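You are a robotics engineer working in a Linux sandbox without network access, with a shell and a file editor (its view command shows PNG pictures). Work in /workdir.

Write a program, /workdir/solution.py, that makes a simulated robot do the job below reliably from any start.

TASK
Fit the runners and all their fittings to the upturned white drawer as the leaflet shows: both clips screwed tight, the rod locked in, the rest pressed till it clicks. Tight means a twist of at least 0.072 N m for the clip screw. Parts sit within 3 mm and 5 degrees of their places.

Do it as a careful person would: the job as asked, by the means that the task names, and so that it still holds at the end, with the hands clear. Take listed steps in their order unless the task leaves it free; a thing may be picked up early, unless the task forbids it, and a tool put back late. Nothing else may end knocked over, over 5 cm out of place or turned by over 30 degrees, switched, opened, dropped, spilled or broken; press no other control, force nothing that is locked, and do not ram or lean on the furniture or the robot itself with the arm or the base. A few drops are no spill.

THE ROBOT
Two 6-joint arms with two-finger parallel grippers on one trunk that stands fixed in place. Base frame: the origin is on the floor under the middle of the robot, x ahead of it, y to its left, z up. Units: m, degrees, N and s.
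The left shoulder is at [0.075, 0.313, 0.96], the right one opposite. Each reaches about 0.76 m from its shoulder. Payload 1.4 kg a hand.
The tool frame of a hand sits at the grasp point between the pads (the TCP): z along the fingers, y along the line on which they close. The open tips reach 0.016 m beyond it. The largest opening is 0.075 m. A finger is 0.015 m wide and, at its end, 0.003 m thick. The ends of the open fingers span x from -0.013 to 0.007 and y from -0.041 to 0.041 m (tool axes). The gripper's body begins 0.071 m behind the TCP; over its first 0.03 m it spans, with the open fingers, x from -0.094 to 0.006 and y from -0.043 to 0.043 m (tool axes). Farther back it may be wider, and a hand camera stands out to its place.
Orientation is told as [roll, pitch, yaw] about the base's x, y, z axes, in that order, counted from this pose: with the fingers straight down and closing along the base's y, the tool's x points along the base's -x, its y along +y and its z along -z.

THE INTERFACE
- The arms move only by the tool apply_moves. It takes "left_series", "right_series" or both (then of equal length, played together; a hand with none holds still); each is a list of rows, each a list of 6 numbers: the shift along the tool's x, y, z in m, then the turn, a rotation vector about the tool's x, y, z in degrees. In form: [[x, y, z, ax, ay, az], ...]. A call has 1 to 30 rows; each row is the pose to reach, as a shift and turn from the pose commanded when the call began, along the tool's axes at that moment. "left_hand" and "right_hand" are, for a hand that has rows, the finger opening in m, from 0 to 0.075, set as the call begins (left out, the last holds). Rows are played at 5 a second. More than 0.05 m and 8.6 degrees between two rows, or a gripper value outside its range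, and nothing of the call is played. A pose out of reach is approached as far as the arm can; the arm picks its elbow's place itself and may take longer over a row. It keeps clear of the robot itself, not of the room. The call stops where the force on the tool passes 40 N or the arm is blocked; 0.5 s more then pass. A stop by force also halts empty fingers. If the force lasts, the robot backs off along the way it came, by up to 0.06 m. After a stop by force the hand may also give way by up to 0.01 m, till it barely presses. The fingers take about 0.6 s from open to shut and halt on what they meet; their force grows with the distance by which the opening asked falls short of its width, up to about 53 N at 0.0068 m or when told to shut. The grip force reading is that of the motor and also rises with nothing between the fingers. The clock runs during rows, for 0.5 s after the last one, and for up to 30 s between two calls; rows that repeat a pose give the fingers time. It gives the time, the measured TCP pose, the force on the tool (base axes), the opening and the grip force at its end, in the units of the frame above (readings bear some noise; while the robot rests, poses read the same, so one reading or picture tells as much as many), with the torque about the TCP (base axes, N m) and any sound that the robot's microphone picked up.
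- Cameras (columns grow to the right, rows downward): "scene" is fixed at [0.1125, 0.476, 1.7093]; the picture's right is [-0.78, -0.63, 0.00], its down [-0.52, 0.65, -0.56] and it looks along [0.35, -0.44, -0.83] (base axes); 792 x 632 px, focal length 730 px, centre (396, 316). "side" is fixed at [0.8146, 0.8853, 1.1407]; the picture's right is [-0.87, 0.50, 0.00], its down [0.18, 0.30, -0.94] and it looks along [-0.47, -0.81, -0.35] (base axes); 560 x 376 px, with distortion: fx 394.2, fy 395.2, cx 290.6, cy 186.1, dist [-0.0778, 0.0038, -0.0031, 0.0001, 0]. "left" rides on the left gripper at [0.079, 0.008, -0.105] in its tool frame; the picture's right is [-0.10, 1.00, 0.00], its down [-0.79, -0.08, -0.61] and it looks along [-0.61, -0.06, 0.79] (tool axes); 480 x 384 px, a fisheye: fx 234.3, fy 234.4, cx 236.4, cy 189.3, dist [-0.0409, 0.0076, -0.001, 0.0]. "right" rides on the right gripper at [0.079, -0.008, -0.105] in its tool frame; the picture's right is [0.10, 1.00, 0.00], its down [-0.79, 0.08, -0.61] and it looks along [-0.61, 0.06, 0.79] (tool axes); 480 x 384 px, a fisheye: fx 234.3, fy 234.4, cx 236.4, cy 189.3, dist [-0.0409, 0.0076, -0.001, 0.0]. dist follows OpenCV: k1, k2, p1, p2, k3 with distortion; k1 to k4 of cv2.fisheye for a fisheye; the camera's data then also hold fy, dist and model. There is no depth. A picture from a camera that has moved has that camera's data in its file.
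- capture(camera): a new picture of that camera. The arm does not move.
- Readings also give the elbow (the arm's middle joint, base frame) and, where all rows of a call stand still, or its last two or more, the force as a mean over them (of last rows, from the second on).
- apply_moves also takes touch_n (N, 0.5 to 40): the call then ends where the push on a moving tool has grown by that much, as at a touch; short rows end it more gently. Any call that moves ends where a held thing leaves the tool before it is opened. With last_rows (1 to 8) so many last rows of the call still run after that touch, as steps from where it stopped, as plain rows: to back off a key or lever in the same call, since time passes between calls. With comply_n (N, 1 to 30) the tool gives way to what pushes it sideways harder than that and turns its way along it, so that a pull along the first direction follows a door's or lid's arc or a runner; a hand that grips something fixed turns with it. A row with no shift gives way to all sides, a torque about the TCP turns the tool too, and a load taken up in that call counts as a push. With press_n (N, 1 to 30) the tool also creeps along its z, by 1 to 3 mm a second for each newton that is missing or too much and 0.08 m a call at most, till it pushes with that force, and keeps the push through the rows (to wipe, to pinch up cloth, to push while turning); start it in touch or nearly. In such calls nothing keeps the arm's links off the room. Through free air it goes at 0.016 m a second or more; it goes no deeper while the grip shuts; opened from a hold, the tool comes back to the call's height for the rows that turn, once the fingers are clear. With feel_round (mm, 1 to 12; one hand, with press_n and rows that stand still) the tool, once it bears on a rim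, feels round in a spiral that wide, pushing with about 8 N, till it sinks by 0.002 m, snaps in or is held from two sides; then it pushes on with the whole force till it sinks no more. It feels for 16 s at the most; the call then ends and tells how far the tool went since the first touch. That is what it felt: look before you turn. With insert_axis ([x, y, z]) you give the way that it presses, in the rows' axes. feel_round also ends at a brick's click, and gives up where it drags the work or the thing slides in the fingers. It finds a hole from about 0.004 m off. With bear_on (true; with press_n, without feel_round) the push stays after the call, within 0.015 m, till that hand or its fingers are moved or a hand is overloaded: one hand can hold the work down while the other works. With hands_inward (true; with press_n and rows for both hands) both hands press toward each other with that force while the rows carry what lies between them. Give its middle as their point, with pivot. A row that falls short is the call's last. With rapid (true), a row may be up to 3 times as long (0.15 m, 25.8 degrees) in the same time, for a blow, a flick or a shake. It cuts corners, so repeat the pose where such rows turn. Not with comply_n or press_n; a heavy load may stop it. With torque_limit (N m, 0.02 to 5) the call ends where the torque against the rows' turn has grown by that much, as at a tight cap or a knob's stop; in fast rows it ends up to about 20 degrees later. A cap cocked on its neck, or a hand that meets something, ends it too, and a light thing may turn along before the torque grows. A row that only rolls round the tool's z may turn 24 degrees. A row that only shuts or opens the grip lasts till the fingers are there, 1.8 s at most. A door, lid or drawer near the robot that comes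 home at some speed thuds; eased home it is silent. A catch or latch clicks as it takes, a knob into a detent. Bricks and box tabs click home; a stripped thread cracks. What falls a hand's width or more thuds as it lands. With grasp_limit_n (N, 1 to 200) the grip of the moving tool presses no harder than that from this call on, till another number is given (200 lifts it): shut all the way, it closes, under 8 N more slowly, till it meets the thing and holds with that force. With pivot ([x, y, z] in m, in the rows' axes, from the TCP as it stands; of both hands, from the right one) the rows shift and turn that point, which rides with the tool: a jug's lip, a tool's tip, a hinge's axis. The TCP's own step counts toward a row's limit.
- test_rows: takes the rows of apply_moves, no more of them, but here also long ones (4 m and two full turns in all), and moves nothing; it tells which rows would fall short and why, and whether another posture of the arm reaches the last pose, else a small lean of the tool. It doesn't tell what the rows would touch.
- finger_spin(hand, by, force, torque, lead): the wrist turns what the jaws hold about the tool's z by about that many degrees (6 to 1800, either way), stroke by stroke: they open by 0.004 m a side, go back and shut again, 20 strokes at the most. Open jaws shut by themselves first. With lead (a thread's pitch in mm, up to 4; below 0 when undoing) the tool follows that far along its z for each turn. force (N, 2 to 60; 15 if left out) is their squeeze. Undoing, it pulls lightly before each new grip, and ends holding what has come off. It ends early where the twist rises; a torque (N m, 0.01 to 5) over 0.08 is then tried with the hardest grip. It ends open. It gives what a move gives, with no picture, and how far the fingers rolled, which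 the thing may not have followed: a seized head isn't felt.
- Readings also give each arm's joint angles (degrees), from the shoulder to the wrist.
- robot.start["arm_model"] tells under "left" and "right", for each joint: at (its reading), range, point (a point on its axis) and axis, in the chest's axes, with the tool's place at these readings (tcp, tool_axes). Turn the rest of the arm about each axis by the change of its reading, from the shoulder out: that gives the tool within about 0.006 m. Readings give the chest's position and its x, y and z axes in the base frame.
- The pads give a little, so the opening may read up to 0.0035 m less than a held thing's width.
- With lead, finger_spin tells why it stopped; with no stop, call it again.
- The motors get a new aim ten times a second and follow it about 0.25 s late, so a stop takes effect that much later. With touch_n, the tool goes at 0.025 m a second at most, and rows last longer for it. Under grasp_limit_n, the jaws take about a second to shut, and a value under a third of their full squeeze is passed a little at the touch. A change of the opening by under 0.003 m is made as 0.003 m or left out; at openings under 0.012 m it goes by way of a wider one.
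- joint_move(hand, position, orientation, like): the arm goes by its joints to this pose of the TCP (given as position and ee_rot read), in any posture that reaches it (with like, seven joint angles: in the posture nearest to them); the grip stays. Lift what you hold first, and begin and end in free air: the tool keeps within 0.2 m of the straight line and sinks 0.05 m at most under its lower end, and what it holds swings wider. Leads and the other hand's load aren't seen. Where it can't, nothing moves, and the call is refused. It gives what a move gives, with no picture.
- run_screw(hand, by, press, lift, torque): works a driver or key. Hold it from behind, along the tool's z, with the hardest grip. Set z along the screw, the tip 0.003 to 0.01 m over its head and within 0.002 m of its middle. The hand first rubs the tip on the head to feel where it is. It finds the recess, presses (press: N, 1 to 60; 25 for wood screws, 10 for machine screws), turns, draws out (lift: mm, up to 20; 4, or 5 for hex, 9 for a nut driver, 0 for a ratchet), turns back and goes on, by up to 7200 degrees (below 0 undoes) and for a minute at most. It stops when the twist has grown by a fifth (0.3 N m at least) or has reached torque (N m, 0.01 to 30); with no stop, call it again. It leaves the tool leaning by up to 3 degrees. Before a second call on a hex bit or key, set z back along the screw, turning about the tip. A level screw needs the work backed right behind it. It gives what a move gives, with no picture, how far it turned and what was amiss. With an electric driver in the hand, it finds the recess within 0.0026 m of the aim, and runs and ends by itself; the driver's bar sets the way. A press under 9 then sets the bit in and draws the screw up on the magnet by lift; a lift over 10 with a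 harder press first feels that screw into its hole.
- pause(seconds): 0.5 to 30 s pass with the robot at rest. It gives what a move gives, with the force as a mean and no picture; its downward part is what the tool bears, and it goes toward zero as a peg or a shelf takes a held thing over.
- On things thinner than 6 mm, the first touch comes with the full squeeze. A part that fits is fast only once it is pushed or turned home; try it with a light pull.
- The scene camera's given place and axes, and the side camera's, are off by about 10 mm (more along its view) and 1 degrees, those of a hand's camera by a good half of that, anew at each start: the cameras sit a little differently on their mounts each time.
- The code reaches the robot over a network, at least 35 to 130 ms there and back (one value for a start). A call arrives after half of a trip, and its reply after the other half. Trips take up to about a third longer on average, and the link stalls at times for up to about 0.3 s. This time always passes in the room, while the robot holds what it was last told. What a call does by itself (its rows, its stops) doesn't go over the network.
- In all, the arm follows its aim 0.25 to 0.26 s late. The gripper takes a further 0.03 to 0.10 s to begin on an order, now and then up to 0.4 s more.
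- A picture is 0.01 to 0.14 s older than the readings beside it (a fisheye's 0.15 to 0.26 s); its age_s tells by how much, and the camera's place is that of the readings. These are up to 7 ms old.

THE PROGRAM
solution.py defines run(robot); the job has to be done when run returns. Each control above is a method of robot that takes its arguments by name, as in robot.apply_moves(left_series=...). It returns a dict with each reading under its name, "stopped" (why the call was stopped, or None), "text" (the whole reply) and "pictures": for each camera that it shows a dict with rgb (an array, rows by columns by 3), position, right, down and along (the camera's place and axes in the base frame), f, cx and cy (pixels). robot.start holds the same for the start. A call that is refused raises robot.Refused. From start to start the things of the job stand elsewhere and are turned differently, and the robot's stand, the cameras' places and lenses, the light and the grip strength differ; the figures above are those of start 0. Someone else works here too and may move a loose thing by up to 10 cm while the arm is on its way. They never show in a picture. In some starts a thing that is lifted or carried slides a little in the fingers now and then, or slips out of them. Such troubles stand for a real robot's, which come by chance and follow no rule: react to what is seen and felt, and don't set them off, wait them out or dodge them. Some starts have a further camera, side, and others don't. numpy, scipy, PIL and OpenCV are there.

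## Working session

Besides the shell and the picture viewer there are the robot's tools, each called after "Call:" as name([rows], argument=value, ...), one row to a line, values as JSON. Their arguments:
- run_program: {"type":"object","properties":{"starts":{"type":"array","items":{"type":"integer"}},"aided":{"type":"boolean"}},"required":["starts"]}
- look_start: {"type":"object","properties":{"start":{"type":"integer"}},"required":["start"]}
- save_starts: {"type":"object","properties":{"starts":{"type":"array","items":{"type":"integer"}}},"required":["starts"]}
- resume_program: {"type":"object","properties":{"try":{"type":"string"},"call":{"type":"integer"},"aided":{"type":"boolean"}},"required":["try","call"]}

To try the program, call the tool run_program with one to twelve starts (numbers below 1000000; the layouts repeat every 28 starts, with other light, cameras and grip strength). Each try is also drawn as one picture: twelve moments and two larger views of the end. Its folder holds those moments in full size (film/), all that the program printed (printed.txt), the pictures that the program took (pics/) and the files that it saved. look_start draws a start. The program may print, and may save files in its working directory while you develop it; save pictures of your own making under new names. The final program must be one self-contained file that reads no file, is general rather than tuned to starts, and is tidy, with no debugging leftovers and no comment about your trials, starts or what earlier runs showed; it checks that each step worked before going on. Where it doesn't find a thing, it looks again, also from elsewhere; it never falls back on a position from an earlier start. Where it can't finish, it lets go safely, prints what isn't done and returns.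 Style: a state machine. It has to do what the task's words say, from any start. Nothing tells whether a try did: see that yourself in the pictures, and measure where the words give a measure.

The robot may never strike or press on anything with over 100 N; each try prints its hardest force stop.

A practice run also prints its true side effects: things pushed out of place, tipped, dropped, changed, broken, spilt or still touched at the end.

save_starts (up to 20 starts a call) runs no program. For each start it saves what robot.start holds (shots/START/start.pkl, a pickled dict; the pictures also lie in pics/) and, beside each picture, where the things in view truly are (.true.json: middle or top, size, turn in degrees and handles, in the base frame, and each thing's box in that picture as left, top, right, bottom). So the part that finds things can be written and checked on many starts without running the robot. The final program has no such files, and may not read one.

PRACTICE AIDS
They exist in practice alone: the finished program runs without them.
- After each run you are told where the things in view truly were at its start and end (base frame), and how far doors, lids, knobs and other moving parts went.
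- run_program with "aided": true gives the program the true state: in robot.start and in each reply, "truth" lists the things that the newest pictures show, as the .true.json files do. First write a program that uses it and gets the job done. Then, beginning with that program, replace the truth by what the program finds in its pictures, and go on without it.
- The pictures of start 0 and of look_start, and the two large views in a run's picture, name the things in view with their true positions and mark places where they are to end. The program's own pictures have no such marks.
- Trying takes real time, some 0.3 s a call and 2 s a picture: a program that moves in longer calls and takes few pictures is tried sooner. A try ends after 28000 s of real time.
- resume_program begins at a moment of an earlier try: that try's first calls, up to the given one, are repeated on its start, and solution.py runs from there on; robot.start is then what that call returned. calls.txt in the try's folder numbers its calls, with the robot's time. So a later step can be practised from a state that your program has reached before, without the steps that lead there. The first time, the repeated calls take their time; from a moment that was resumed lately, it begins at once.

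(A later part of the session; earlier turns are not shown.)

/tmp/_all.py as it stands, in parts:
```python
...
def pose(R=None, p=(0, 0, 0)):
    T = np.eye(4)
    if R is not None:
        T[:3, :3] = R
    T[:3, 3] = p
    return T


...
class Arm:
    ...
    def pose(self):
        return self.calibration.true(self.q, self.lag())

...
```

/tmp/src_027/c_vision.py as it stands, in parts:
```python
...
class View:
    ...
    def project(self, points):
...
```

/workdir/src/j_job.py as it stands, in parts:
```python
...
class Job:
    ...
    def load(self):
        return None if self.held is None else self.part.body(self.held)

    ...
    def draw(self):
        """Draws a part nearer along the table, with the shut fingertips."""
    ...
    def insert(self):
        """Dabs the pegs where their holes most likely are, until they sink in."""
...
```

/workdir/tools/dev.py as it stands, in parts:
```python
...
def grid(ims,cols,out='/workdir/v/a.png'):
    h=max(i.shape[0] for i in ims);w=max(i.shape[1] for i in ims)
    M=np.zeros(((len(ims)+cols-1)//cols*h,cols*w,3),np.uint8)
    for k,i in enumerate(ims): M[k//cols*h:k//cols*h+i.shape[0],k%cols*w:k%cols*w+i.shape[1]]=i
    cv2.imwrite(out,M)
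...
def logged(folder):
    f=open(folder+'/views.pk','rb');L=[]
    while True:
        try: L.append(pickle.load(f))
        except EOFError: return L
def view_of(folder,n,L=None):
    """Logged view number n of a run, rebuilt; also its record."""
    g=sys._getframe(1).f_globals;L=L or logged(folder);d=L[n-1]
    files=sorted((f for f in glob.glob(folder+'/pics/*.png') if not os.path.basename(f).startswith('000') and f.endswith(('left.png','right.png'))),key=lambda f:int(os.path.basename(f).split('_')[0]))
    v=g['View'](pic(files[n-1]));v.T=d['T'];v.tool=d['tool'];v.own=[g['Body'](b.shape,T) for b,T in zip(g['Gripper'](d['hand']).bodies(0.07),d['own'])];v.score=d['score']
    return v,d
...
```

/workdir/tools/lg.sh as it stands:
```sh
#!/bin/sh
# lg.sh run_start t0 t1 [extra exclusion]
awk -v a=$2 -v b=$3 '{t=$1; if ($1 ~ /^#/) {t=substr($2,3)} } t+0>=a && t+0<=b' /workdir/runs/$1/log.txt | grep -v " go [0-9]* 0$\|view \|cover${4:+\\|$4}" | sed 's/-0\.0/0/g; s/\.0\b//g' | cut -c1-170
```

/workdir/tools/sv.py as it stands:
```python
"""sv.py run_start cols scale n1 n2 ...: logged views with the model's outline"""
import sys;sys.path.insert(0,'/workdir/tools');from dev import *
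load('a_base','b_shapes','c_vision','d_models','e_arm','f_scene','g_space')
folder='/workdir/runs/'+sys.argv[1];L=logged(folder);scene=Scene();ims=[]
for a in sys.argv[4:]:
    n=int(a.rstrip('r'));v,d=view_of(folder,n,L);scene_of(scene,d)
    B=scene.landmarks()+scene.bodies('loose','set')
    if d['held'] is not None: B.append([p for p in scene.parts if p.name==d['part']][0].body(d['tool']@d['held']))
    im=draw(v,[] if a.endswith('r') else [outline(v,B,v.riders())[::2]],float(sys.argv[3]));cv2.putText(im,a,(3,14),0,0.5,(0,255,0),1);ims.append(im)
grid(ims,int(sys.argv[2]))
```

```bash
cd /workdir && for s in 280 283 287 293 301 302; do echo "# $s"; grep -h " drag \| moved \|TROUBLE" runs/030_start$s/log.txt | cut -c1-130; done; sed -n 1,40p tools/t_new.py
```

```text
# 280
  122 drag left -0.055 lean40c cz0.0 [-63.7 395.0 34.7]
  174 moved [-50.3 -3.4 -7.1] (TRUE [-50.7 -2.6 -5.6]) corr [1.7 -6.3 0.0 0.0 0.0 -0.5]
  515 drag left -0.055 lean40c cz0.0 [56.3 395.0 34.7]
  564 moved [-105.5 -4.7 -9.6] (TRUE [-105.4 -3.6 -8.0]) corr [1.9 0.2 0.0 0.0 0.0 -0.1]
  827 drag left 0.07 lean15f cz0.0 [-57.2 395.0 33.5]
  865 moved [-25.8 -1.2 -3.7] (TRUE [-26.2 0.6 -2.3]) corr [0.6 2.5 -0.0 0.0 0.0 -0.1]
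  865 drag left 0.02579 lean10f cz0.0 [-57.8 395.0 33.4]
  903 moved [17.6 3.3 -2.3] (TRUE [16.2 2.9 -0.5]) corr [5.2 1.3 -0.0 0.0 0.0 -0.3]
# 283
  219 drag right -0.055 lean40c cz0.0 [-83.7 -395.0 31.2]
  264 moved [-3.3 -49.8 2.3] (TRUE [-3.3 -50.6 1.1]) corr [1.2 1.5 0.0 0.0 0.0 0.3]
  373 drag left -0.055 lean40c cz0.0 [-63.7 395.0 34.7]
  428 moved [-54.5 -52.7 2.3] (TRUE [-53.0 -54.4 1.1]) corr [1.4 -0.7 0.0 0.0 0.0 -0.3]
  532 drag left -0.055 lean40c cz0.0 [56.3 395.0 34.7]
  582 moved [-114.4 -55.6 7.3] (TRUE [-112.5 -58.1 5.9]) corr [1.8 6.1 0.0 0.0 0.0 -0.2]
  779 drag left 0.07 lean25f cz0.0 [-56.1 395.0 33.5]
  817 moved [-27.7 -48.2 3.7] (TRUE [-26.6 -52.0 2.3]) corr [1.9 -4.5 -0.0 0.0 0.0 0.3]
  820 drag right 0.04821 lean10f cz0.0 [-77.8 -395.0 29.9]
  854 moved [-23.2 -1.4 -4.7] (TRUE [-24.0 -5.6 -5.5]) corr [0.0 -8.5 0.0 0.0 0.0 -0.3]
  859 drag left 0.02322 lean20f cz0.0 [-56.7 395.0 33.6]
  895 moved [12.7 2.5 -3.5] (TRUE [10.6 -2.6 -3.4]) corr [1.6 1.1 0.0 0.0 0.0 0.1]
# 287
  215 drag right -0.055 lean40c cz0.0 [-83.7 -395.0 31.2]
  265 moved [-4.1 -50.7 2.4] (TRUE [-2.5 -52.3 1.7]) corr [2.2 1.5 0.0 0.0 0.0 0.6]
  473 drag left -0.055 lean40c cz0.0 [-63.7 395.0 34.7]
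  522 moved [-57.1 -54.6 3.1] (TRUE [-54.3 -56.3 1.9]) corr [0.3 0.0 0.0 0.0 0.0 -0.3]
  639 drag left -0.055 lean40c cz0.0 [-63.7 395.0 34.7]
  671 TROUBLE drag Trouble() (drag)
  692 moved [-108.8 -57.5 5.3] (TRUE [-105.4 -59.8 3.8]) corr [-1.2 3.1 0.0 0.0 0.0 0.1]
  774 drag left 0.07 lean20f cz0.0 [-56.7 395.0 33.6]
  807 moved [-31.4 -51.2 6.5] (TRUE [-28.3 -54.0 5.0]) corr [3.3 0.5 -0.0 0.0 0.0 -0.0]
  812 drag right 0.05117 lean5f cz0.0 [-78.4 -395.0 29.7]
  845 moved [-28.2 10.7 1.2] (TRUE [-24.6 7.4 -1.2]) corr [-1.0 -5.7 0.0 0.0 0.0 -0.2]
  849 drag left 0.02825 lean10f cz0.0 [-57.8 395.0 33.4]
  883 moved [13.4 12.8 2.6] (TRUE [15.3 10.0 2.3]) corr [2.2 0.9 -0.0 0.0 0.0 -0.2]
# 293
  108 drag left -0.055 lean40c cz0.0 [-63.7 395.0 34.7]
  157 moved [-51.0 -4.0 -3.7] (TRUE [-50.5 -3.0 -3.3]) corr [0.2 -2.8 -0.0 0.0 0.0 -0.3]
  224 drag left -0.055 lean40c cz0.0 [56.3 395.0 34.7]
  274 moved [-106.7 -4.0 -2.1] (TRUE [-105.6 -4.0 -2.4]) corr [3.7 4.1 0.0 0.0 0.0 -0.1]
  534 drag left 0.07 lean25f cz0.0 [-56.1 395.0 33.5]
  580 moved [-19.5 1.0 7.2] (TRUE [-19.2 0.8 6.3]) corr [1.0 5.8 -0.0 0.0 0.0 0.1]
  659 drag left 0.01945 lean20f cz0.0 [-56.7 395.0 33.6]
  695 moved [19.2 4.1 13.1] (TRUE [19.7 3.1 11.6]) corr [4.0 5.8 -0.0 0.0 0.0 -0.3]
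  754 drag left -0.0192 lean40c cz0.0 [-63.7 395.0 34.7]
  802 moved [3.1 2.8 13.0] (TRUE [4.0 1.7 11.7]) corr [1.5 -0.2 0.0 0.0 0.0 -0.3]
# 301
  180 drag right 0.03 lean5f cz0.0 [-78.4 -395.0 29.7]
  207 TROUBLE drag Trouble() (drag)
  226 TROUBLE recover Trouble() (recover rise)
  245 TROUBLE relocate Trouble() (relocate tour look_at)
  851 drag right -0.02221 lean40c cz0.0 [-83.7 -395.0 31.2]
  895 moved [-0.3 -5.2 -0.8] (TRUE [-1.2 -14.7 -2.9]) corr [1.8 -0.8 -0.0 0.0 0.0 0.3]
# 302
  573 drag left 0.03 lean25f cz0.0 [-56.1 395.0 33.5]
  612 moved [32.7 4.8 4.3] (TRUE [32.4 2.2 3.9]) corr [0.8 4.7 -0.0 0.0 0.0 0.3]
  742 TROUBLE find Trouble() (find search identify inspect look_at)
  758 drag left -0.03265 lean40c cz0.0 [56.3 395.0 34.7]
  803 moved [3.5 0.7 4.0] (TRUE [4.2 -0.4 3.4]) corr [0.7 -0.5 -0.0 0.0 0.0 -0.5]
import sys;sys.path.insert(0,'/workdir/tools');from dev import *
load('a_base','b_shapes','c_vision','d_models','e_arm','f_scene','g_space','i_find','h_grasp','j_job')
def note(*a): pass
class FakeArm:
    def __init__(s,hand,board):
        s.hand=hand;s.side=SIGN[hand];s.calibration=Calibration(hand,board);s.gripper=Gripper(hand);s.mount=s.gripper.camera;s.opening=0.03
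        s.rest=s.q=solve(hand,pose(DOWN,(0.27,0.42*s.side,0.97)));s.shunned=[]
def att(T):
    z=T[:3,2];return f"lean{between(z,-EZ):.0f}{'c' if T[2,0]<-0.05 else 'f'} cz{T[2,1]:.1f}"
LL=pickle.load(open('/workdir/v/loose.pkl','rb'));scene=Scene()
def lay_out(p,q,tilt,yaw):
    p.state='lost';sp=Space(scene)
    down=min([r for r in p.rests if r[1]>8],key=lambda r:abs(between(r[0],-EZ)-tilt)-0.01*r[1])[0]
    R=turn(EZ,yaw if p.kind.name!='runner' else 90)@facing(down);T=pose(R,q*MM*vec(1,1,0)-R@p.shape.centre*vec(1,1,0)-EZ*(R[2]@p.hull.T).min())
    out=EX*np.sign(q[0]) if abs(q[1])<432 else EY*np.sign(q[1]);T=shifted(T,-out*0.015*(abs(q[0])<199 and abs(q[1])<452))
    for i in range(60):
        P=apply(T,p.shape.points)
        if (P[:,2]-sp.height(P,0)).min()>-0.001: break
        T=shifted(T,out*MM)
    p.T,p.state=T,'loose';return sp
if __name__=='__main__':
  for h in SIGN: p=scene.part('clip',h);p.T,p.state=p.seat,'home'
  sp=Space(scene);j=Job.__new__(Job)
  for bx,by in((.353,-.115),(.353,.085),(.403,-.065),(.453,.035),(.503,-.115),(.503,.055),(.553,-.065),(.553,-.015)):
    board=pose(None,(bx,by,.72));o=[]
    for h in SIGN:
        j.arm=FakeArm(h,board);j.part=scene.part('screw',h);P=j.strokes(sp)
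        o.append(f"{len(P)}:"+(f"{between(P[0][:3,2],-EZ):.0f}:{math.degrees(math.atan2(P[0][1,0],P[0][0,0])):.0f}" if P else ''))
        for d in(-0.055,0.03):
            T,w=handle(j.arm,sp,d);o.append('None' if T is None else f"{att(T)[:7]} x{apply(T,GRIP_POINT)[0]*1e3:.0f} z{apply(T,GRIP_POINT)[2]*1e3:.0f}")
    print(bx,by,' | '.join(o))
```

```bash
cd /workdir && sed -n 95,219p src/a_base.py
```

```text
def rot_y(a):
    c, s = math.cos(a), math.sin(a)
    return np.array([[c, 0, s], [0, 1, 0], [-s, 0, c]])


def rot_z(a):
    c, s = math.cos(a), math.sin(a)
    return np.array([[c, -s, 0], [s, c, 0], [0, 0, 1]])


def shoulder(hand):
    return vec(0.06, 0.3 * SIGN[hand], 0.96)


def chain(hand, q):
    """The tool's pose, and a point on each joint's axis with that axis."""
    Z = rot_z(q[0])
    along = lambda a: Z @ vec(math.sin(a), 0, math.cos(a))
    p1 = shoulder(hand) + 0.02 * Z[:, 0]
    p2 = p1 + UPPER * along(q[1])
    p3 = p2 + FORE * along(q[1] + q[2] - FORE_BEND)
    p4 = p3 + LINK * along(q[1] + q[2] + q[3])
    R4 = Z @ rot_y(q[1] + q[2] + q[3])
    R = R4 @ rot_x(q[4]) @ rot_z(q[5])
    points = np.array([shoulder(hand), p1, p2, p3, p4, p4])
    axes = np.array([EZ, Z[:, 1], Z[:, 1], Z[:, 1], R4[:, 0], R[:, 2]])
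    return pose(R, p4 - R @ WRIST), points, axes


def forward(hand, q):
    return chain(hand, q)[0]


def forward_many(hand, q):
    a = np.cumsum(q[:, 1:4], 1) - [0, FORE_BEND, 0]
    out, up = 0.02 + np.sin(a) @ [UPPER, FORE, LINK], np.cos(a) @ [UPPER, FORE, LINK]
    R = (Rotation.from_euler('ZYX', np.c_[q[:, 0], a[:, 2], q[:, 4]]) * Rotation.from_rotvec(q[:, 5:] * EZ)).as_matrix()
    return R, shoulder(hand) + np.c_[out * np.cos(q[:, 0]), out * np.sin(q[:, 0]), up] - R @ WRIST


def levers(q):
    """How far the hand's weight hangs out from each joint."""
    a = np.cumsum(q[:, 1:4], 1) - [0, FORE_BEND, 0]
    c, s = np.cos(q[:, 4]), np.sin(q[:, 4])
    x, y = 0.014 * np.cos(q[:, 5]), 0.014 * np.sin(q[:, 5])
    out = np.sin(a) * [UPPER, FORE, LINK]
    out[:, 2] += np.cos(a[:, 2]) * x + np.sin(a[:, 2]) * (y * s + 0.0663 * c)
    return np.c_[0 * x, np.cumsum(out[:, ::-1], 1)[:, ::-1], (0.0663 * s - y * c) * np.cos(a[:, 2]), 0 * x]


def balls_at(hand, R, p, q):
    """Centres of the balls that cover the camera, the hand's motor (two) and the wrist (three)."""
    on_hand = np.array([[87, 8.5 * SIGN[hand], -115], [-44, 0, -110], [-44, 0, -140]]) * MM @ R.transpose(0, 2, 1) + p[:, None]
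    wrist = p + R @ WRIST
    across = np.cos(q[:, 5:]) * R[:, :, 0] - np.sin(q[:, 5:]) * R[:, :, 1]
    knuckle = wrist - LINK * (np.sin(q[:, 4:5]) * np.cross(R[:, :, 2], across) + np.cos(q[:, 4:5]) * R[:, :, 2])
    return np.concatenate([on_hand, np.stack([wrist, wrist - 0.06 * across, knuckle], 1)], 1)


def trunk_room(hand, q):
    """How far the arm stays outside the zone that the robot keeps free round its own trunk."""
    R, p = forward_many(hand, q)
    corners = np.array([[x, side * y, z] for x, y, z in ((0, 38, 0), (-85, 35, -75), (0, 50, -70)) for side in (1, -1)]) * MM
    P = np.concatenate([balls_at(hand, R, p, q), corners @ R.transpose(0, 2, 1) + p[:, None]], 1)
    bar = np.stack([P[..., 0] - 0.157, np.abs(P[..., 1]) - 0.43, np.abs(P[..., 2] - 0.824) - 0.031], -1)
    bar = np.linalg.norm(np.maximum(bar, 0), axis=-1) + np.minimum(bar.max(-1), 0)
    column = np.hypot(np.hypot(P[..., 0] - 0.06, np.abs(P[..., 1]) - 0.3), np.maximum(0.85 - P[..., 2], 0)) - 0.055
    return (np.minimum(bar, column) - vec(21, 37, 30, 34, 50, 55, 20, 20, 33, 33, 22, 22) * MM).min(1)


def room_of(hand, q):
    """Degrees to the nearest joint limit, to the stretched elbow or, roughly, to the trunk."""
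    room = np.minimum(np.degrees(np.minimum(q - LOW, HIGH - q).min(1)), (np.degrees(q[:, 2] - FORE_BEND) - LEAST_BEND) / 2)
    ahead = np.sin(np.cumsum(q[:, 1:4], 1) - [0, FORE_BEND, 0]) @ [UPPER, FORE, LINK] * np.cos(q[:, 0])
    near = np.flatnonzero((room > -3) & (ahead < 0.3))
    if len(near):
        room[near] = np.minimum(room[near], trunk_room(hand, q[near]) / (2.5 * MM))
    return room


def loaded(hand, q, points, force):
    """The commands under which the tool, held at these joint angles, pushes with a force at these points of its own."""
    def along(q):
        R, p = forward_many(hand, q)
        return (p + (R @ points[..., None])[..., 0]) @ force

    return q + np.array([along(q + 1e-4 * e) - along(q - 1e-4 * e) for e in np.eye(6)]).T / 2e-4 / SPRING


def jacobian(hand, q):
    T, points, axes = chain(hand, q)
    return np.vstack([np.cross(axes, T[:3, 3] - points).T, axes.T])


def solve_many(hand, R, p):
    """Elbow-up joint angles for many tool poses; one that is out of reach gets a stretched elbow."""
    w = p + R @ WRIST - shoulder(hand)
    q0 = np.arctan2(w[:, 1], w[:, 0])
    c, s = np.cos(q0)[:, None], np.sin(q0)[:, None]
    radial, side = c * R[:, 0] + s * R[:, 1], c * R[:, 1] - s * R[:, 0]
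    q4 = -np.arcsin(np.clip(side[:, 2], -1, 1))
    q5 = np.arctan2(side[:, 0], side[:, 1])
    total = np.arctan2(radial[:, 2], R[:, 2, 2]) % (2 * math.pi)
    r = np.hypot(w[:, 0], w[:, 1]) - 0.02 - LINK * np.sin(total)
    z = w[:, 2] - LINK * np.cos(total)
    bend = np.arccos(np.clip((r * r + z * z - UPPER ** 2 - FORE ** 2) / (2 * UPPER * FORE), -1, 1))
    q1 = np.arctan2(r, z) - np.arctan2(FORE * np.sin(bend), UPPER + FORE * np.cos(bend))
    return np.stack([q0, q1, bend + FORE_BEND, total - q1 - bend - FORE_BEND, q4, q5], 1)


def solve(hand, T):
    return solve_many(hand, T[None, :3, :3], T[None, :3, 3])[0]


def read_pose(hand, reply):
    return pose(from_rpy(reply[hand + '_ee_rot']), reply[hand + '_position'])


def rows_of(start, poses):
    back = inv(start)
    steps = [back @ T for T in poses]
    return [[float(v) for v in np.r_[S[:3, 3], np.degrees(log3(S[:3, :3]))]] for S in steps]
```

```bash
cd /workdir && grep -h END runs/030_start*/log.txt | cut -c1-120; sh tools/lg.sh 030_start302 60 330 "pull\|anchor" | cut -c1-130 | head -50
```

```text
  788 END sim 788 calls 329 real 1519 cpu 32 rss 308 apply_moves 1403 capture 70
  867 END sim 867 calls 414 real 1439 cpu 48 rss 296 apply_moves 1285 capture 97
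  766 END sim 766 calls 322 real 1265 cpu 46 rss 303 apply_moves 1103 capture 107
  908 END sim 908 calls 458 real 1390 cpu 118 rss 326 apply_moves 1075 capture 185
  900 END sim 900 calls 452 real 1497 cpu 118 rss 424 apply_moves 1192 capture 169
  888 END sim 888 calls 453 real 1519 cpu 106 rss 371 apply_moves 1256 capture 143
  806 END sim 806 calls 403 real 1319 cpu 97 rss 290 apply_moves 1061 capture 150
  900 END sim 900 calls 433 real 1159 cpu 127 rss 353 apply_moves 810 capture 209
  807 END sim 807 calls 425 real 1079 cpu 116 rss 392 apply_moves 729 capture 217
   61 sighting ((right wheel 0.31)) 0.01 tilt 0
   65 sighting ((right wheel 0.32)) 0.02 tilt 0
   65 spot [193.5 72 7] 2.9 None
   90 missing (left wheel right wheel left buffer left bearing)
  100 sighting ((left buffer 0.61) (left wheel 0.56) (left bearing 0.46)) 0.05 tilt 90/91 ERR[0.7 0.8 0]
  106 sighting ((left buffer 0.58) (left wheel 0.55) (left bearing 0.48)) 0.03 tilt 90/91 ERR[0.6 0.7 0.1]
  113 sighting ((left wheel 0.24) (left buffer 0.24) (left bearing 0.19)) 0 tilt 41
  113 spot [-186 322.1 7] -4 None
  124 sighting ((left wheel 0.63) (left buffer 0.41) (left bearing 0.32)) 0.07 tilt 89/90 ERR[-0.7 -0.1 -0.4]
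  124 spot [33.8 447 7] -3.1 left wheel
  134 sighting ((left bearing 0.79) (left buffer 0.21)) 0.06 tilt 90/90 ERR[-0.2 0.3 0]
  134 spot [191.5 70.9 7] -0.1 left bearing
  147 sighting ((left buffer 0.09)) 0.01 tilt 180/91 ERR[21.5 46.8 13.8]
  147 spot [-168.9 364.6 25] -0 None
  156 sighting ((left buffer 0)) 0 False
  156 spot [-140.9 328.6 25] 3.7 None
  159 == right wheel lost 0 #70 [-80 -345 19.4] tilt 0
  186 sighting ((right wheel 0.34)) 0 tilt 41/38 ERR[-3.9 -0.2 0.3]
  191 sighting ((right wheel 0.44)) 0.07 tilt 40/38 ERR[0.4 0.3 0.1]
  195 sighting ((right wheel 0.45)) 0.08 tilt 40/38 ERR[0.4 0.3 0.1]
  195 spot [-184.8 -267.1 7] -3.1 None
  227 sighting ((right wheel 0)) 0 False
  227 spot [37.7 -124.1 92] -0.8 None
  236 sighting ((right wheel 0.29)) 0.04 tilt 90
  242 sighting ((right wheel 0.31)) 0.05 tilt 90
  242 spot [-105 -98.1 92] -0 None
  250 sighting ((right wheel 0.21)) 0.03 tilt 90
  250 spot [-103.6 -61.1 92] 1.4 None
  256 sighting ((right wheel 0)) 0 False
  256 spot [-107.3 -132.6 105] 1.7 None
  263 sighting ((right wheel 0)) 0 False
  263 spot [-86.5 -122.5 92] 2 None
  315 sighting ((right wheel 0.3)) 0.01 tilt 91
  322 sighting ((right wheel 0.27)) 0.01 tilt 90
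  322 spot [-167.3 368.8 25] -2.7 None
  329 sighting ((right wheel 0)) 0 False
  329 spot [-4.3 122 92] -1.2 None
```

```bash
cd /workdir && python tools/loose.py | cut -c1-260
```

```text
0 [503  55] lever(197,185,t90) buffer(188,348,t91) bearing(198,95,t90) buffer(193,-338,t91)
1 [503 -65] lever(189,196,t90) wheel(50,446,t90) buffer(-187,274,t91) lever(184,-308,t90) buffer(187,-152,t91)
2 [453 -15] lever(-23,452,t90) buffer(-107,447,t91) bearing(76,451,t90) lock(198,344,t0) wheel(8,-453,t90) buffer(186,-95,t91)
3 [ 503 -115] clip(181,160,t36) wheel(-67,439,t38) buffer(189,337,t91) bearing(67,442,t113) buffer(-89,-445,t180) damper(189,-389,t90)
4 [ 353 -115] buffer(65,444,t91) bearing(191,232,t90) buffer(-146,-445,t145)
5 [453  35] wheel(216,375,t180) buffer(-79,444,t91) damper(192,298,t90) wheel(-184,-367,t42) buffer(187,-383,t91)
6 [503 -15] buffer(-136,441,t91) bearing(-190,409,t90) wheel(188,-174,t0) buffer(207,-308,t91)
7 [553 -65] wheel(-185,402,t38) bearing(195,182,t90) buffer(-186,-264,t91)
8 [553 -15] wheel(-50,442,t38) buffer(26,444,t50) lock(192,259,t25) wheel(-185,-362,t38) buffer(-129,-443,t91)
9 [353  35] lever(197,256,t167) wheel(-165,440,t38) buffer(185,290,t91) wheel(-75,-438,t60) buffer(-53,-447,t91)
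10 [453 -65] lock(43,444,t8) wheel(-188,-144,t90) buffer(-65,-445,t91)
11 [453  85] wheel(204,358,t180) buffer(-190,201,t91) bearing(-106,442,t113) lock(183,211,t51) buffer(192,-377,t180)
12 [ 503 -115] wheel(-183,246,t48) buffer(-184,435,t91) lock(189,276,t43) wheel(-145,-443,t0) buffer(-187,-362,t91)
13 [503 -65] damper(189,73,t90) bearing(-13,442,t113) lock(195,333,t0) lever(-78,-446,t90)
14 [353  85] screw(-185,330,t82) lever(189,285,t90) wheel(-183,383,t53) buffer(-47,461,t91) buffer(186,-278,t91)
15 [353 -15] wheel(-75,446,t90) runner(208,367,t90) buffer(21,-442,t91)
16 [ 403 -115] wheel(-143,443,t90) buffer(32,457,t91) wheel(216,-275,t180) buffer(-193,-359,t91)
17 [ 453 -115] buffer(-165,446,t180) lever(189,-281,t167) wheel(199,-181,t90) buffer(-187,-360,t91)
18 [503  35] wheel(-158,472,t180) buffer(189,389,t91) damper(191,306,t90) lever(196,-367,t90) wheel(10,-439,t46)
19 [453  85] buffer(-25,443,t91) bearing(-66,450,t90) lock(190,363,t0) buffer(24,-443,t91)
20 [353 -15] clip(181,-305,t34) screw(39,486,t82) lever(-39,448,t90) buffer(61,448,t91) bearing(193,192,t90)
21 [553 -65] wheel(-157,438,t59) buffer(186,193,t91) bearing(-19,449,t90) lever(-137,-440,t90) wheel(-184,-385,t90)
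22 [403 -65] wheel(35,445,t90) buffer(-187,322,t91) bearing(194,66,t90) wheel(-185,-267,t38) buffer(-187,-307,t91)
23 [503  35] lever(192,327,t90) buffer(-30,444,t91) wheel(185,-243,t38) buffer(-188,-115,t91)
24 [503  35] buffer(-75,458,t91) bearing(61,455,t90) lever(-191,-352,t90) buffer(-187,-386,t145) damper(193,-243,t90)
25 [453  35] buffer(-78,441,t91) bearing(86,452,t90) wheel(-184,-332,t44)
26 [503  35] wheel(-89,438,t47) buffer(193,312,t91) bearing(45,449,t90) wheel(-183,-371,t48) buffer(206,-279,t91)
27 [403  35] bearing(-163,445,t90) lever(-16,-441,t90) wheel(190,-220,t90) buffer(-190,-257,t91)
```

```bash
cd /workdir && awk '$1>=88 && $1<=116 || $1>=178 && $1<=197' runs/030_start302/log.txt | grep -v " go " | cut -c1-140; cat tools/zv.py; cat tools/dev.py
```

```text
   90   view 22 #45 0.73 [0.8 -0.2 -0.8 0.1 -0.3 -0.0]
   90 missing (left wheel right wheel left buffer left bearing)
   96   view 23 #47 0.67 [-0.2 -2.6 0.4 0.1 -0.3 -0.0]
  100   view 24 #49 0.61 [0.9 -0.2 -0.1 0.1 -0.2 -0.2]
  100 sighting ((left buffer 0.61) (left wheel 0.56) (left bearing 0.46)) 0.05 tilt 90/91 ERR[0.7 0.8 0.0]
  106   view 25 #51 0.75 [-0.1 0.1 -0.0 0.1 -0.0 -0.0]
  106 sighting ((left buffer 0.58) (left wheel 0.55) (left bearing 0.48)) 0.03 tilt 90/91 ERR[0.6 0.7 0.1]
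  113   view 26 #53 0.5 [-1.5 -0.5 0.7 0.1 0.0 -0.2]
  113 sighting ((left wheel 0.24) (left buffer 0.24) (left bearing 0.19)) 0 tilt 41
  113 spot [-186.0 322.1 7.0] -4 None
  180   view 40 #83 0.71 [0.5 0.4 -0.3 -0.0 -0.1 0.1]
  186   view 41 #85 0.07 [0.0 0.0 0.0 0.0 0.0 0.0]
  186 sighting ((right wheel 0.34)) 0 tilt 41/38 ERR[-3.9 -0.2 0.3]
  191   view 42 #87 0.64 [0.6 -0.4 -0.1 0.1 -0.2 -0.0]
  191 sighting ((right wheel 0.44)) 0.07 tilt 40/38 ERR[0.4 0.3 0.1]
  195   view 43 #89 0.63 [0.7 -0.4 -0.1 0.2 -0.0 -0.1]
  195 sighting ((right wheel 0.45)) 0.08 tilt 40/38 ERR[0.4 0.3 0.1]
  195 spot [-184.8 -267.1 7.0] -3.1 None
"""zv.py run_start cols zoom half n1 n2 ...: logged views cropped round the current part, raw and with outline"""
import sys;sys.path.insert(0,'/workdir/tools');from dev import *
load('a_base','b_shapes','c_vision','d_models','e_arm','f_scene','g_space')
folder='/workdir/runs/'+sys.argv[1];L=logged(folder);scene=Scene();ims=[];z=float(sys.argv[3]);h=int(sys.argv[4])
for a in sys.argv[5:]:
    n=int(a);v,d=view_of(folder,n,L);scene_of(scene,d);p=[p for p in scene.parts if p.name==d['part']][0]
    b=p.body(d['tool']@d['held']) if d['held'] is not None else p.body()
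    c=np.clip(v.project(b.centre())[0],h,(v.width-h-1,v.height-h-1)).astype(int)
    for lines in([],[outline(v,[b],v.riders())[::3]]):
        im=draw(v,lines,z)[int((c[1]-h)*z):int((c[1]+h)*z),int((c[0]-h)*z):int((c[0]+h)*z)].copy();cv2.putText(im,a,(3,14),0,0.5,(0,255,0),1);ims.append(im)
grid(ims,int(sys.argv[2]))
import sys,json,glob,pickle,os,time
def load(*names):
    src=''.join(open(f'/workdir/src/{n}.py').read() for n in names)
    open('/tmp/_all.py','w').write(src)
    g=sys._getframe(1).f_globals
    exec(compile(src,'/tmp/_all.py','exec'),g)
import cv2,numpy as np
np.set_printoptions(precision=4,suppress=True,linewidth=160)
def pic(f):
    p=json.load(open(f[:-4]+'.json')); p['rgb']=cv2.imread(f)[:,:,::-1].copy(); return p
def draw(view,sets,sc=2,agree=None,crop=None,gamma=0.7):
    im=(np.clip(view.rgb/np.percentile(view.rgb,99),0,1)**gamma*255).astype(np.uint8)[:,:,::-1]
    x0,y0=0,0
    if crop is not None:
        x0,y0,S=int(crop[0]-crop[2]//2),int(crop[1]-crop[2]//2),crop[2]
        im=cv2.copyMakeBorder(im,400,400,400,400,0)[y0+400:y0+400+S,x0+400:x0+400+S]
    im=cv2.resize(im,None,fx=sc,fy=sc,interpolation=cv2.INTER_CUBIC)
    for k,px in enumerate(sets):
        for i,p in enumerate(px):
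            a=1 if agree is None else agree[k][i]
            q=((p-[x0,y0]+0.5)*sc-0.5)*16
            if abs(q).max()<1e6: cv2.circle(im,(int(q[0]),int(q[1])),12,(0,255,0) if a>0.4 else (255,0,255),-1,cv2.LINE_AA,4)
    return im
def grid(ims,cols,out='/workdir/v/a.png'):
    h=max(i.shape[0] for i in ims);w=max(i.shape[1] for i in ims)
    M=np.zeros(((len(ims)+cols-1)//cols*h,cols*w,3),np.uint8)
    for k,i in enumerate(ims): M[k//cols*h:k//cols*h+i.shape[0],k%cols*w:k%cols*w+i.shape[1]]=i
    cv2.imwrite(out,M)
def truth(s):
    return json.load(open(f'/workdir/shots/{s}/pics/000_scene.true.json'))['things']
def centre(s):
    t={x['name']:x['centre'] for x in truth(s%28)}
    r=t['right runner']
    return np.array([r[0],r[1]+0.212,0.72])
def views_of(folder):
    """Views saved by a survey, rebuilt."""
    g=sys._getframe(1).f_globals;out=[];G={h:g['Gripper'](h) for h in('left','right')}
    for d in pickle.load(open(folder+'/views.pkl','rb')):
        v=g['View'](dict(rgb=d['rgb'],f=d['focal'][0],fy=d['focal'][1],cx=d['middle'][0],cy=d['middle'][1],dist=d['dist'],model=d['model'],right=[1,0,0],down=[0,1,0],along=[0,0,1],position=[0,0,0]))
        v.T=d['T'];v.own=[g['Body'](b.shape,T) for b,T in zip(G[d['hand']].bodies(0.07),d['own'])];v.tag=d['tag'];v.hand=d['hand'];v.score=d['score'];v.placed=v.score>0.42;out.append(v)
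    return out
def logged(folder):
    f=open(folder+'/views.pk','rb');L=[]
    while True:
        try: L.append(pickle.load(f))
        except EOFError: return L
def view_of(folder,n,L=None):
    """Logged view number n of a run, rebuilt; also its record."""
    g=sys._getframe(1).f_globals;L=L or logged(folder);d=L[n-1]
    files=sorted((f for f in glob.glob(folder+'/pics/*.png') if not os.path.basename(f).startswith('000') and f.endswith(('left.png','right.png'))),key=lambda f:int(os.path.basename(f).split('_')[0]))
    v=g['View'](pic(files[n-1]));v.T=d['T'];v.tool=d['tool'];v.own=[g['Body'](b.shape,T) for b,T in zip(g['Gripper'](d['hand']).bodies(0.07),d['own'])];v.score=d['score']
    return v,d
def scene_of(scene,d):
    for p,(s,T) in zip(scene.parts,d['parts']): p.state,p.T=s,T
    return scene
def outline(view,bodies,fixed=()):
    g=sys._getframe(1).f_globals;e=g['Edges'](view,bodies,list(fixed));return view.project(e.P)
def arm_of(folder,n,L=None):
    """An Arm calibrated by the logged views up to number n, standing where it took that view."""
    g=sys._getframe(1).f_globals;L=L or logged(folder);d=L[n-1];hand=d['hand']
    A=g['Arm'].__new__(g['Arm']);A.hand,A.side,A.gripper,A.mount,A.q=hand,g['SIGN'][hand],g['Gripper'](hand),d['mount'],d['q']
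    first=[e for e in L if e['hand']==hand][0];board=g['forward'](hand,first['q'])@g['inv'](first['tool'])
    A.calibration=c=g['Calibration'](hand,g['pose'](None,g['apply'](g['forward'](hand,first['q']),(0,0,0))-first['tool'][:3,3]))
    for e in L[:n]:
        if e['hand']==hand and e['score']>0.4: B=4*c.doubt(e['q']);c.learn(e['q'],0.0,e['tool'],B,np.linalg.inv(np.linalg.inv(B)+g['stiffness'](0.0004,0.1)))
    A.opening=A.width=0.075;A.bias=g['USUAL_BIAS'];A.adrift=False;A.burden=0;A.burden_at=np.zeros(3);A.heard=[];A.command=A.read=g['forward'](hand,A.q);A.rest=g['solve'](hand,g['pose'](g['DOWN'],(0.27,0.42*A.side,0.97)))
    return A
```

```bash
cd /workdir && export OMP_NUM_THREADS=1 && python tools/sv.py 030_start302 4 0.85 23 24 25 26 40 41 42 43
```

```text
(no output)
```

View /workdir/v/a.png

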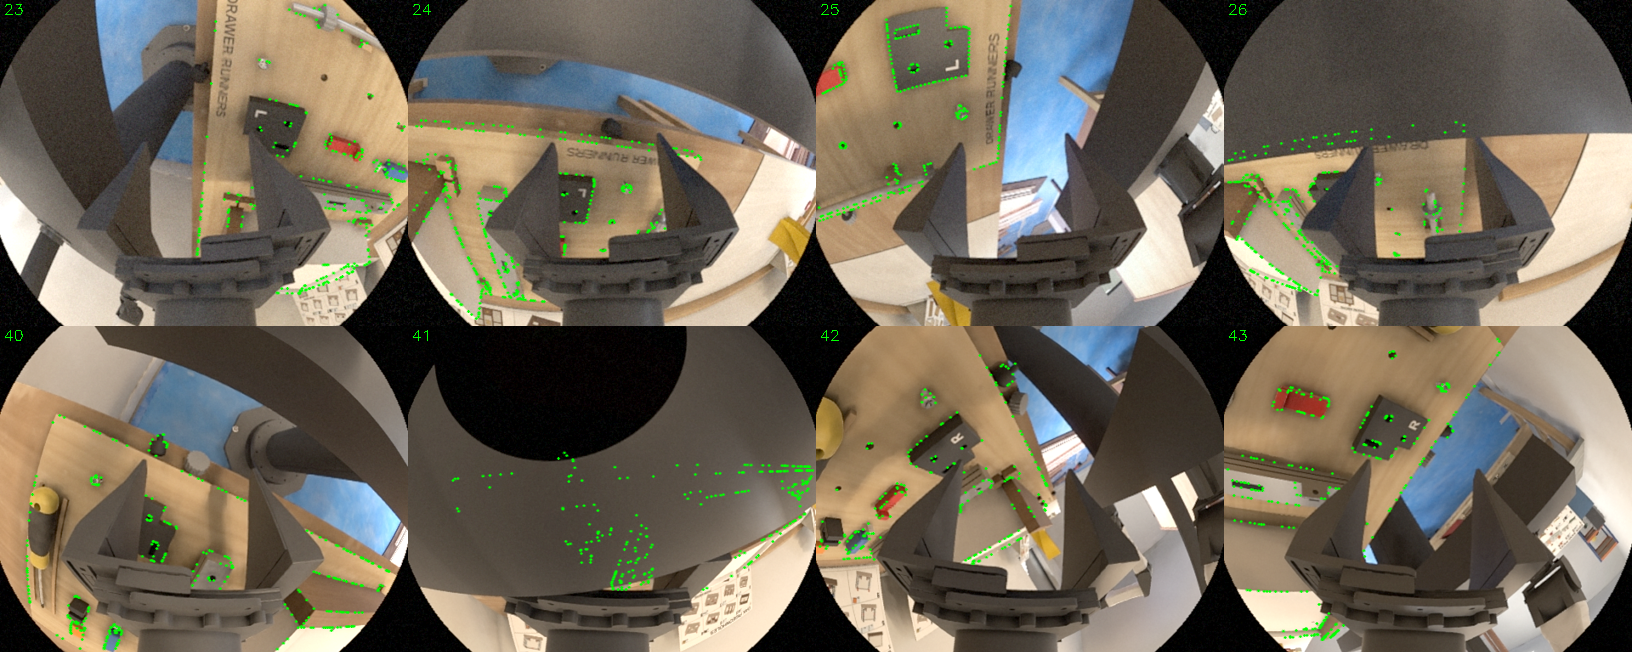

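```bash
cd /workdir && export OMP_NUM_THREADS=1 && sed -n 1,143p src/b_shapes.py | grep -n "def \|class " ; grep -n "def riders" -A4 src/c_vision.py; cat > tools/t_trunk.py <<'EOF'
import sys;sys.path.insert(0,'/workdir/tools');from dev import *
load('a_base','b_shapes','c_vision','d_models','e_arm','f_scene','g_space')
folder='/workdir/runs/'+sys.argv[1];L=logged(folder);ims=[];board=pose(None,[float(a) for a in sys.argv[2].split(',')]+[.72])
for a in sys.argv[3:]:
    n=int(a);v,d=view_of(folder,n,L);v.T=board@v.T;print(n,v.T[:3,3])
    im=draw(v,[],1.0)
    for z,col in((.793,(0,255,0)),(.855,(0,0,255))):
        for P in(np.array([[.157,y,z] for y in np.arange(-.43,.43,.005)]),np.array([[x,s*.43,z] for x in np.arange(-.1,.157,.005) for s in(1,-1)])):
            for p in v.project(P):
                if abs(p).max()<2000: cv2.circle(im,(int(p[0]),int(p[1])),1,col,-1)
    cv2.putText(im,a,(3,14),0,0.5,(0,255,0),1);ims.append(im)
grid(ims,3)
EOF
python tools/t_trunk.py 030_start302 .403,-.065 23 24 26 40 41 42
```

```text
15:def box(paint, x0, x1, y0, y1, z0, z1):
19:def soft_box(paint, x0, x1, y0, y1, z0, z1, r):
28:def lathe(paint, x, y, profile, axis=2, sides=20):
36:def peg(paint, x, y, r, z0, z1, axis=2, sides=20):
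40:def round_hole(paint, x, y, r, z):
44:def slot_hole(paint, x, y, length, width, z):
48:def mirrored(solids, side):
52:class Solid:
53:    def __init__(self, paint, V):
70:class Shape:
73:    def __init__(self, solids, spacing):
96:class Body:
99:    def __init__(self, shape, T, name=''):
102:    def moved(self, M):
105:    def centre(self):
109:def cast(origin, rays, bodies):
140:def _toward(rays, centre, radius):
69:    def riders(self):
70-        return [b.moved(self.T) for b in self.own] + self.others
71-
72-    def sample(self, image, pixels, how=cv2.INTER_LINEAR):
73-        p = np.asarray(pixels, np.float32)
23 [0.2514 0.3195 0.898 ]
24 [0.1651 0.2069 0.8986]
26 [0.1463 0.335  0.8846]
40 [ 0.2182 -0.339   0.9138]
41 [ 0.1111 -0.3789  0.8749]
42 [ 0.2411 -0.4834  0.8404]
```

View /workdir/v/a.png

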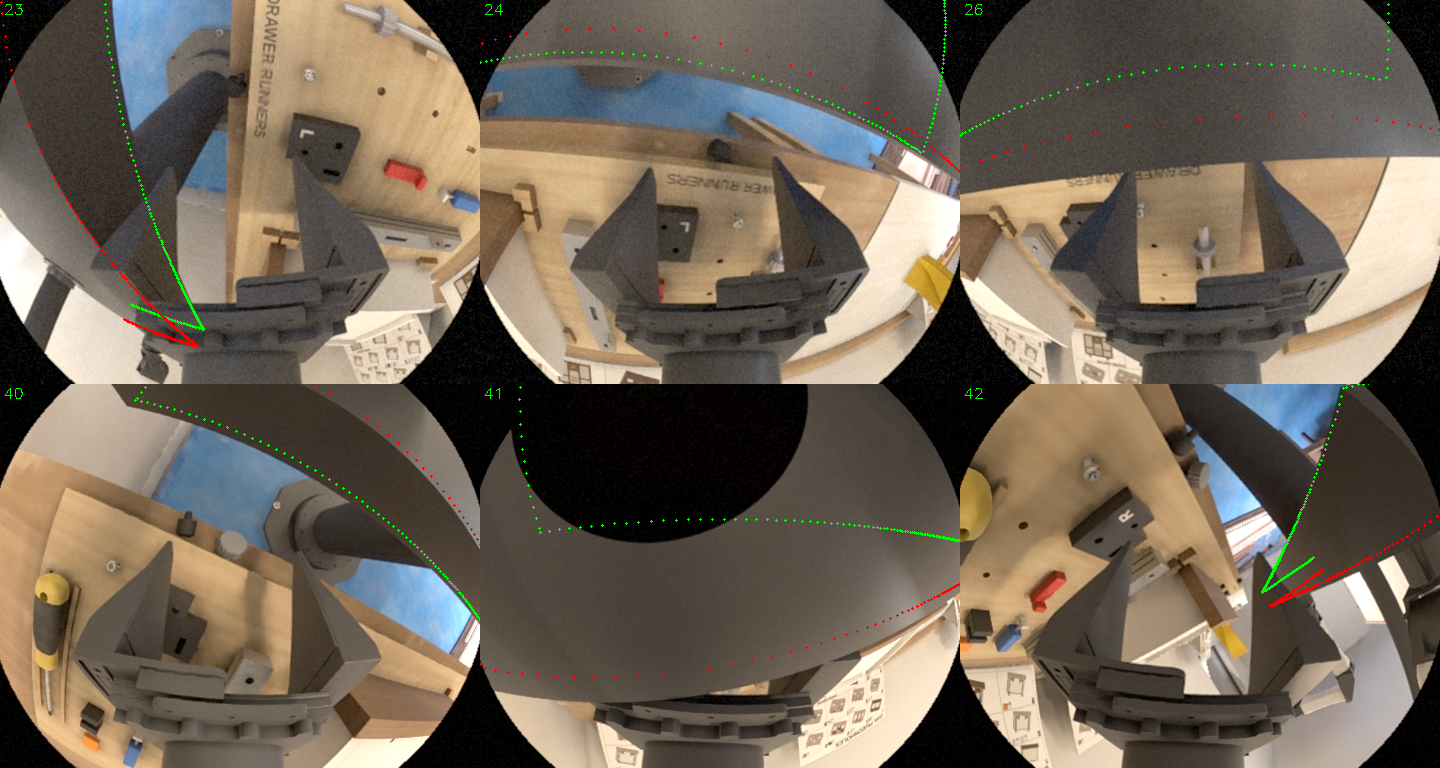

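```bash
cd /workdir && sh tools/lg.sh 030_start1134 75 107 "pull\|anchor" | cut -c1-130; sh tools/lg.sh 030_start1134 255 400 "reach" | cut -c1-150 | grep -v "^   #" | head -40;  sh tools/lg.sh 030_start1134 715 870 "reach" | cut -c1-220 | head -30
```

```text
   84 sighting ((left wheel 0.6) (left buffer 0.45) (left screw 0.2)) 0.03 tilt 42/53 ERR[0.1 1.2 -1.9]
   89 sighting ((left wheel 0.59) (left buffer 0.47) (left screw 0.23)) 0.05 tilt 42/53 ERR[0.1 1 -1.8]
   #42 t=96 apply_moves {'left hand out of reach, approached as far as the arm can': "row 18 (row 18: the arm would meet the robot
   96 TROUBLE survey Trouble() (survey identify inspect look_at)
  107 == left clip slot 0 #48 [-115 285 21] tilt 0
  107 take L 0.8/1.3 w52 o66 lean10f cz0 tip [-3.9 0 7] c [0 1 0] 
  264 stroke 190 True 0.0078 43.8 [1.1 -0.2 0.4] TRUE([-99 -73 94] 42 0)
  277 stroke 285 True 0.0079 43.8 [0.3 0.8 -1.1] TRUE([-99 -73 94] -56 0)
  290 stroke 380 True 0.0078 42.6 [-0.2 0.8 0.4] TRUE([-100 -72 94] -157 0)
  301 stroke 475 True 0.0078 43.4 [0.6 -0.5 0.2] TRUE([-100 -73 94] 105 0)
  313 stroke 570 True 0.0078 44.2 [0.2 1.4 -1.2] TRUE([-100 -73 93] 7 0)
  322 stroke 665 False 0.0078 43.4 [-0.5 2 -1.5] TRUE([-100 -73 93] -14 0)
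  329 anchor [2.1 -1.7 -0.2 -0.4 0.2 3.8]
  331 anchor [-0.1 0 -1.2 -0.2 0 0.4]
  333 anchor [-0.1 1.6 1.1 0.2 -0.2 0]
  348 twist [7.4 4.3] [11.3 9.9 6.9] 0.06 TRUE([-100 -73 93] -26 0)
  361 stroke 760 True 0.0078 43.3 [0 0.7 0.4] TRUE([-100 -73 93] -125 0)
  371 stroke 855 True 0.0078 43.5 [0.2 1.1 -0.6] TRUE([-100 -73 93] 136 0)
  381 stroke 950 True 0.0078 44 [0.7 -0.3 0.1] TRUE([-100 -72 93] 38 0)
  392 stroke 1045 True 0.0079 41.1 [0.6 1 -1.2] TRUE([-100 -72 92] -60 0)
  715 == left screw lost 0 #341 [-135 345 19] tilt 0
  715 go 1 20
  721 anchor [-2.7 -2.8 1.9 -0.3 -0.4 0]
  723 anchor [-1 1.6 -0.9 0.2 0.1 -0.1]
  725 anchor [-0.2 0 -0.7 0.1 0.3 -0.4]
  751 sighting ((left lever 0.75)) 0.15 tilt 90/90 ERR[-0.8 0.4 0]
  751 spot [187.7 279.7 7] -3.1 left lever
  760 sighting ((left wheel 0.32) (left buffer 0.2) (left screw 0.14)) 0.04 tilt 40/38 ERR[-0.1 0.3 0.3]
  766 sighting ((left wheel 0.37) (left buffer 0.27) (left screw 0.13)) 0.08 tilt 40/38 ERR[-0.1 0.5 0.1]
  766 spot [-184.4 384.8 7] -3 None
  776 sighting ((left buffer 0.88) (left wheel 0.52) (left screw 0.28)) 0.17 tilt 89/91 ERR[0.4 0.3 -1.1]
  776 spot [-46.1 459.6 7] -2.9 left buffer
  786 anchor [-2.6 3.2 -2.3 0 0.5 0.4]
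  788 anchor [3.4 0.8 0.2 0.1 -0.4 -0.2]
  790 anchor [0.6 0 -0.8 0 0 0.1]
  790 sighting ((left wheel 0.31) (left screw 0.24)) 0 tilt 41/38 ERR[-15.3 -54.3 0.3]
  796 sighting ((left wheel 0.27) (left screw 0.27)) 0 tilt 41/38 ERR[-14.9 -48.5 -1]
  796 spot [-185.2 330.2 7] -2.4 None
  829 sighting ((left screw 0) (left wheel 0)) 0 False
  829 spot [100.2 120.5 92] -3 None
  837 sighting ((left screw 0.35) (left wheel 0.33)) 0.02 tilt 180
  841 sighting ((left screw 0.38) (left wheel 0.31)) 0.07 tilt 180
  841 spot [-108.2 54.6 92] -2.9 None
  849 TROUBLE find Trouble() (find search identify inspect look_at)
  856 anchor [-0.5 -1.2 1.3 -0.3 -0.2 0.2]
  858 anchor [-0.1 0.2 -1.7 0.4 0.2 -0.3]
  860 anchor [0.2 1 -0.6 0.2 0 -0.1]
  860 TIME
  867 END sim 867 calls 414 real 1439 cpu 48 rss 296 apply_moves 1285 capture 97
```

```bash
cd /workdir && sh tools/lg.sh 030_start1140 581 770 "reach" | cut -c1-200 | head -40; grep -h twist runs/030_start11*/log.txt | cut -c1-120
```

```text
  581 == left screw lost 0 #242 [-135 345 19] tilt 0
  600 TROUBLE find Trouble() (find tour look_at)
  608 anchor [-0.9 0.7 0 -0.2 -0.1 0.2]
  610 anchor [0.6 -2 -0.1 -0.4 0 -0.1]
  612 anchor [0.8 -0.5 -0.9 0.1 0.1 0.1]
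  612 == left screw lost 2 #258 [-135 345 19] tilt 0
  642 sighting ((left screw 0.55)) 0.11 tilt 82/82 ERR[-0.7 0.2 0.3]
  646 sighting ((left screw 0.52)) 0.1 tilt 82/82 ERR[-1.1 0.3 0.5]
  654 sighting ((left screw 0.54)) 0.15 tilt 82/82 ERR[-1.1 0.4 0.3]
  654 spot [-14.2 491.7 7] -4.8 left screw
  654 == left screw loose 3 #276 [-12.1 493.4 3.3] tilt 82
  654 take L 2.5/12.4 w9 o23 lean2f cz0 tip [-1.9 0 -2.7] c [0 1 0] 
  660 hover 0.42 0.81 [0.1 0 0.2 0 0 -1] tilt 82/82 ERR[-0.9 0.2 0.5]
  677 shut 0.0077 0.008952 50.5
  677 held 0.19 0.19 48 [0.4 -0.1 0 0 0 0.1] tilt 82/85 ERR[-1.3 0.2 -1.6]
  680 leave (False lean10f cz0 [-1.5 312.5 26.8] tilt 70)
  684 held 0.16 0.16 48 [0.2 0.2 0.1 0 0 -0.1] tilt 70/74 ERR[-1.3 1.7 -1.1]
  695 laid [0.9 306.6 21.4] TRUE([2 306 21] -179 82)
  705 sighting ((left screw 0.45)) 0.1 tilt 82/82 ERR[0 0.1 0.5]
  709 sighting ((left screw 0.44)) 0.09 tilt 83/82 ERR[0.2 0.4 0.7]
  713 sighting ((left screw 0.47)) 0.13 tilt 82/82 ERR[-0.1 0.2 0.6]
  713 == left screw loose 4 #301 [1.9 306.2 21.6] tilt 82
  713 take L 3/7.5 w9 o23 lean22f cz0 tip [2.1 0 1.9] c [0 1 0] 
  720 hover 0.32 0.69 [-0.1 0.3 0.1 0 0 -1.6] tilt 82/82 ERR[-0.3 0.4 0.7]
  732 shut 0.0077 0.008754 50.8
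  732 held 0.46 0.46 42 [0.4 -0.3 0.1 0.3 0.2 -0.3] tilt 82/83 ERR[-0.5 -0.2 -0.2]
  735 leave (True lean60c cz0 [-100 72 97] tilt 0)
  744 held 0.33 0.33 43 [-0.2 -0.1 -0.1 0.1 0 -0.1] tilt 2/4 ERR[-0.9 0.3 0.2]
  753 dab [0 0 0] [-0.3 2.3 4.6 0.1 -0.9 -0.5] TRUE([-99 73 95] -105 0)
  757 held 0.12 0.12 19 [0 0 0 0 0 0] tilt 0/0 ERR[-1.2 -0.7 -0.2]
  762 check 0.59 [0.3 -0.2 -0.3 0 -0.2 0] () TRUE([-99 73 95] -104 0)
  762 TIME
  766 END sim 766 calls 322 real 1265 cpu 46 rss 303 apply_moves 1103 capture 107
  461 twist [6.8 3.5] [18.1 14.6 12.9] 0.18 TRUE([-100.0 -73.0 90.0] -134 0)
  698 twist [8.3 7.9] [11.9 10.3 15.1] 0.22 TRUE([-100.0 72.0 90.0] -82 0)
  739 twist [5.9 6.9] [12.8 11.3 13.4] 0.2 TRUE([-100.0 73.0 90.0] -80 0)
  780 twist [7.2 7.2] [15.5 13.8 15.4] 0.2 TRUE([-100.0 72.0 90.0] -85 0)
  348 twist [7.4 4.3] [11.3 9.9 6.9] 0.06 TRUE([-100.0 -73.0 93.0] -26 0)
  452 twist [3.8 3.2] [8.3 8.0 6.6] 0.09 TRUE([-100.0 -73.0 92.0] 4 0)
  541 twist [5.3 3.9] [6.0 4.7 6.8] 0.07 TRUE([-100.0 -72.0 91.0] -86 0)
  603 twist [4.1 4.5] [9.2 8.1 7.3] 0.03 TRUE([-101.0 -72.0 90.0] -42 0)
  642 twist [2.9 3.8] [9.8 6.9 5.0] 0.05 TRUE([-101.0 -73.0 90.0] -77 0)
  711 twist [2.6 4.9] [15.5 12.3 13.9] 0.19 TRUE([-101.0 -73.0 90.0] 146 0)
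  577 twist [4.4 3.9] [12.4 14.9 18.8] 0.17 TRUE([-100.0 -72.0 90.0] -93 0)
```

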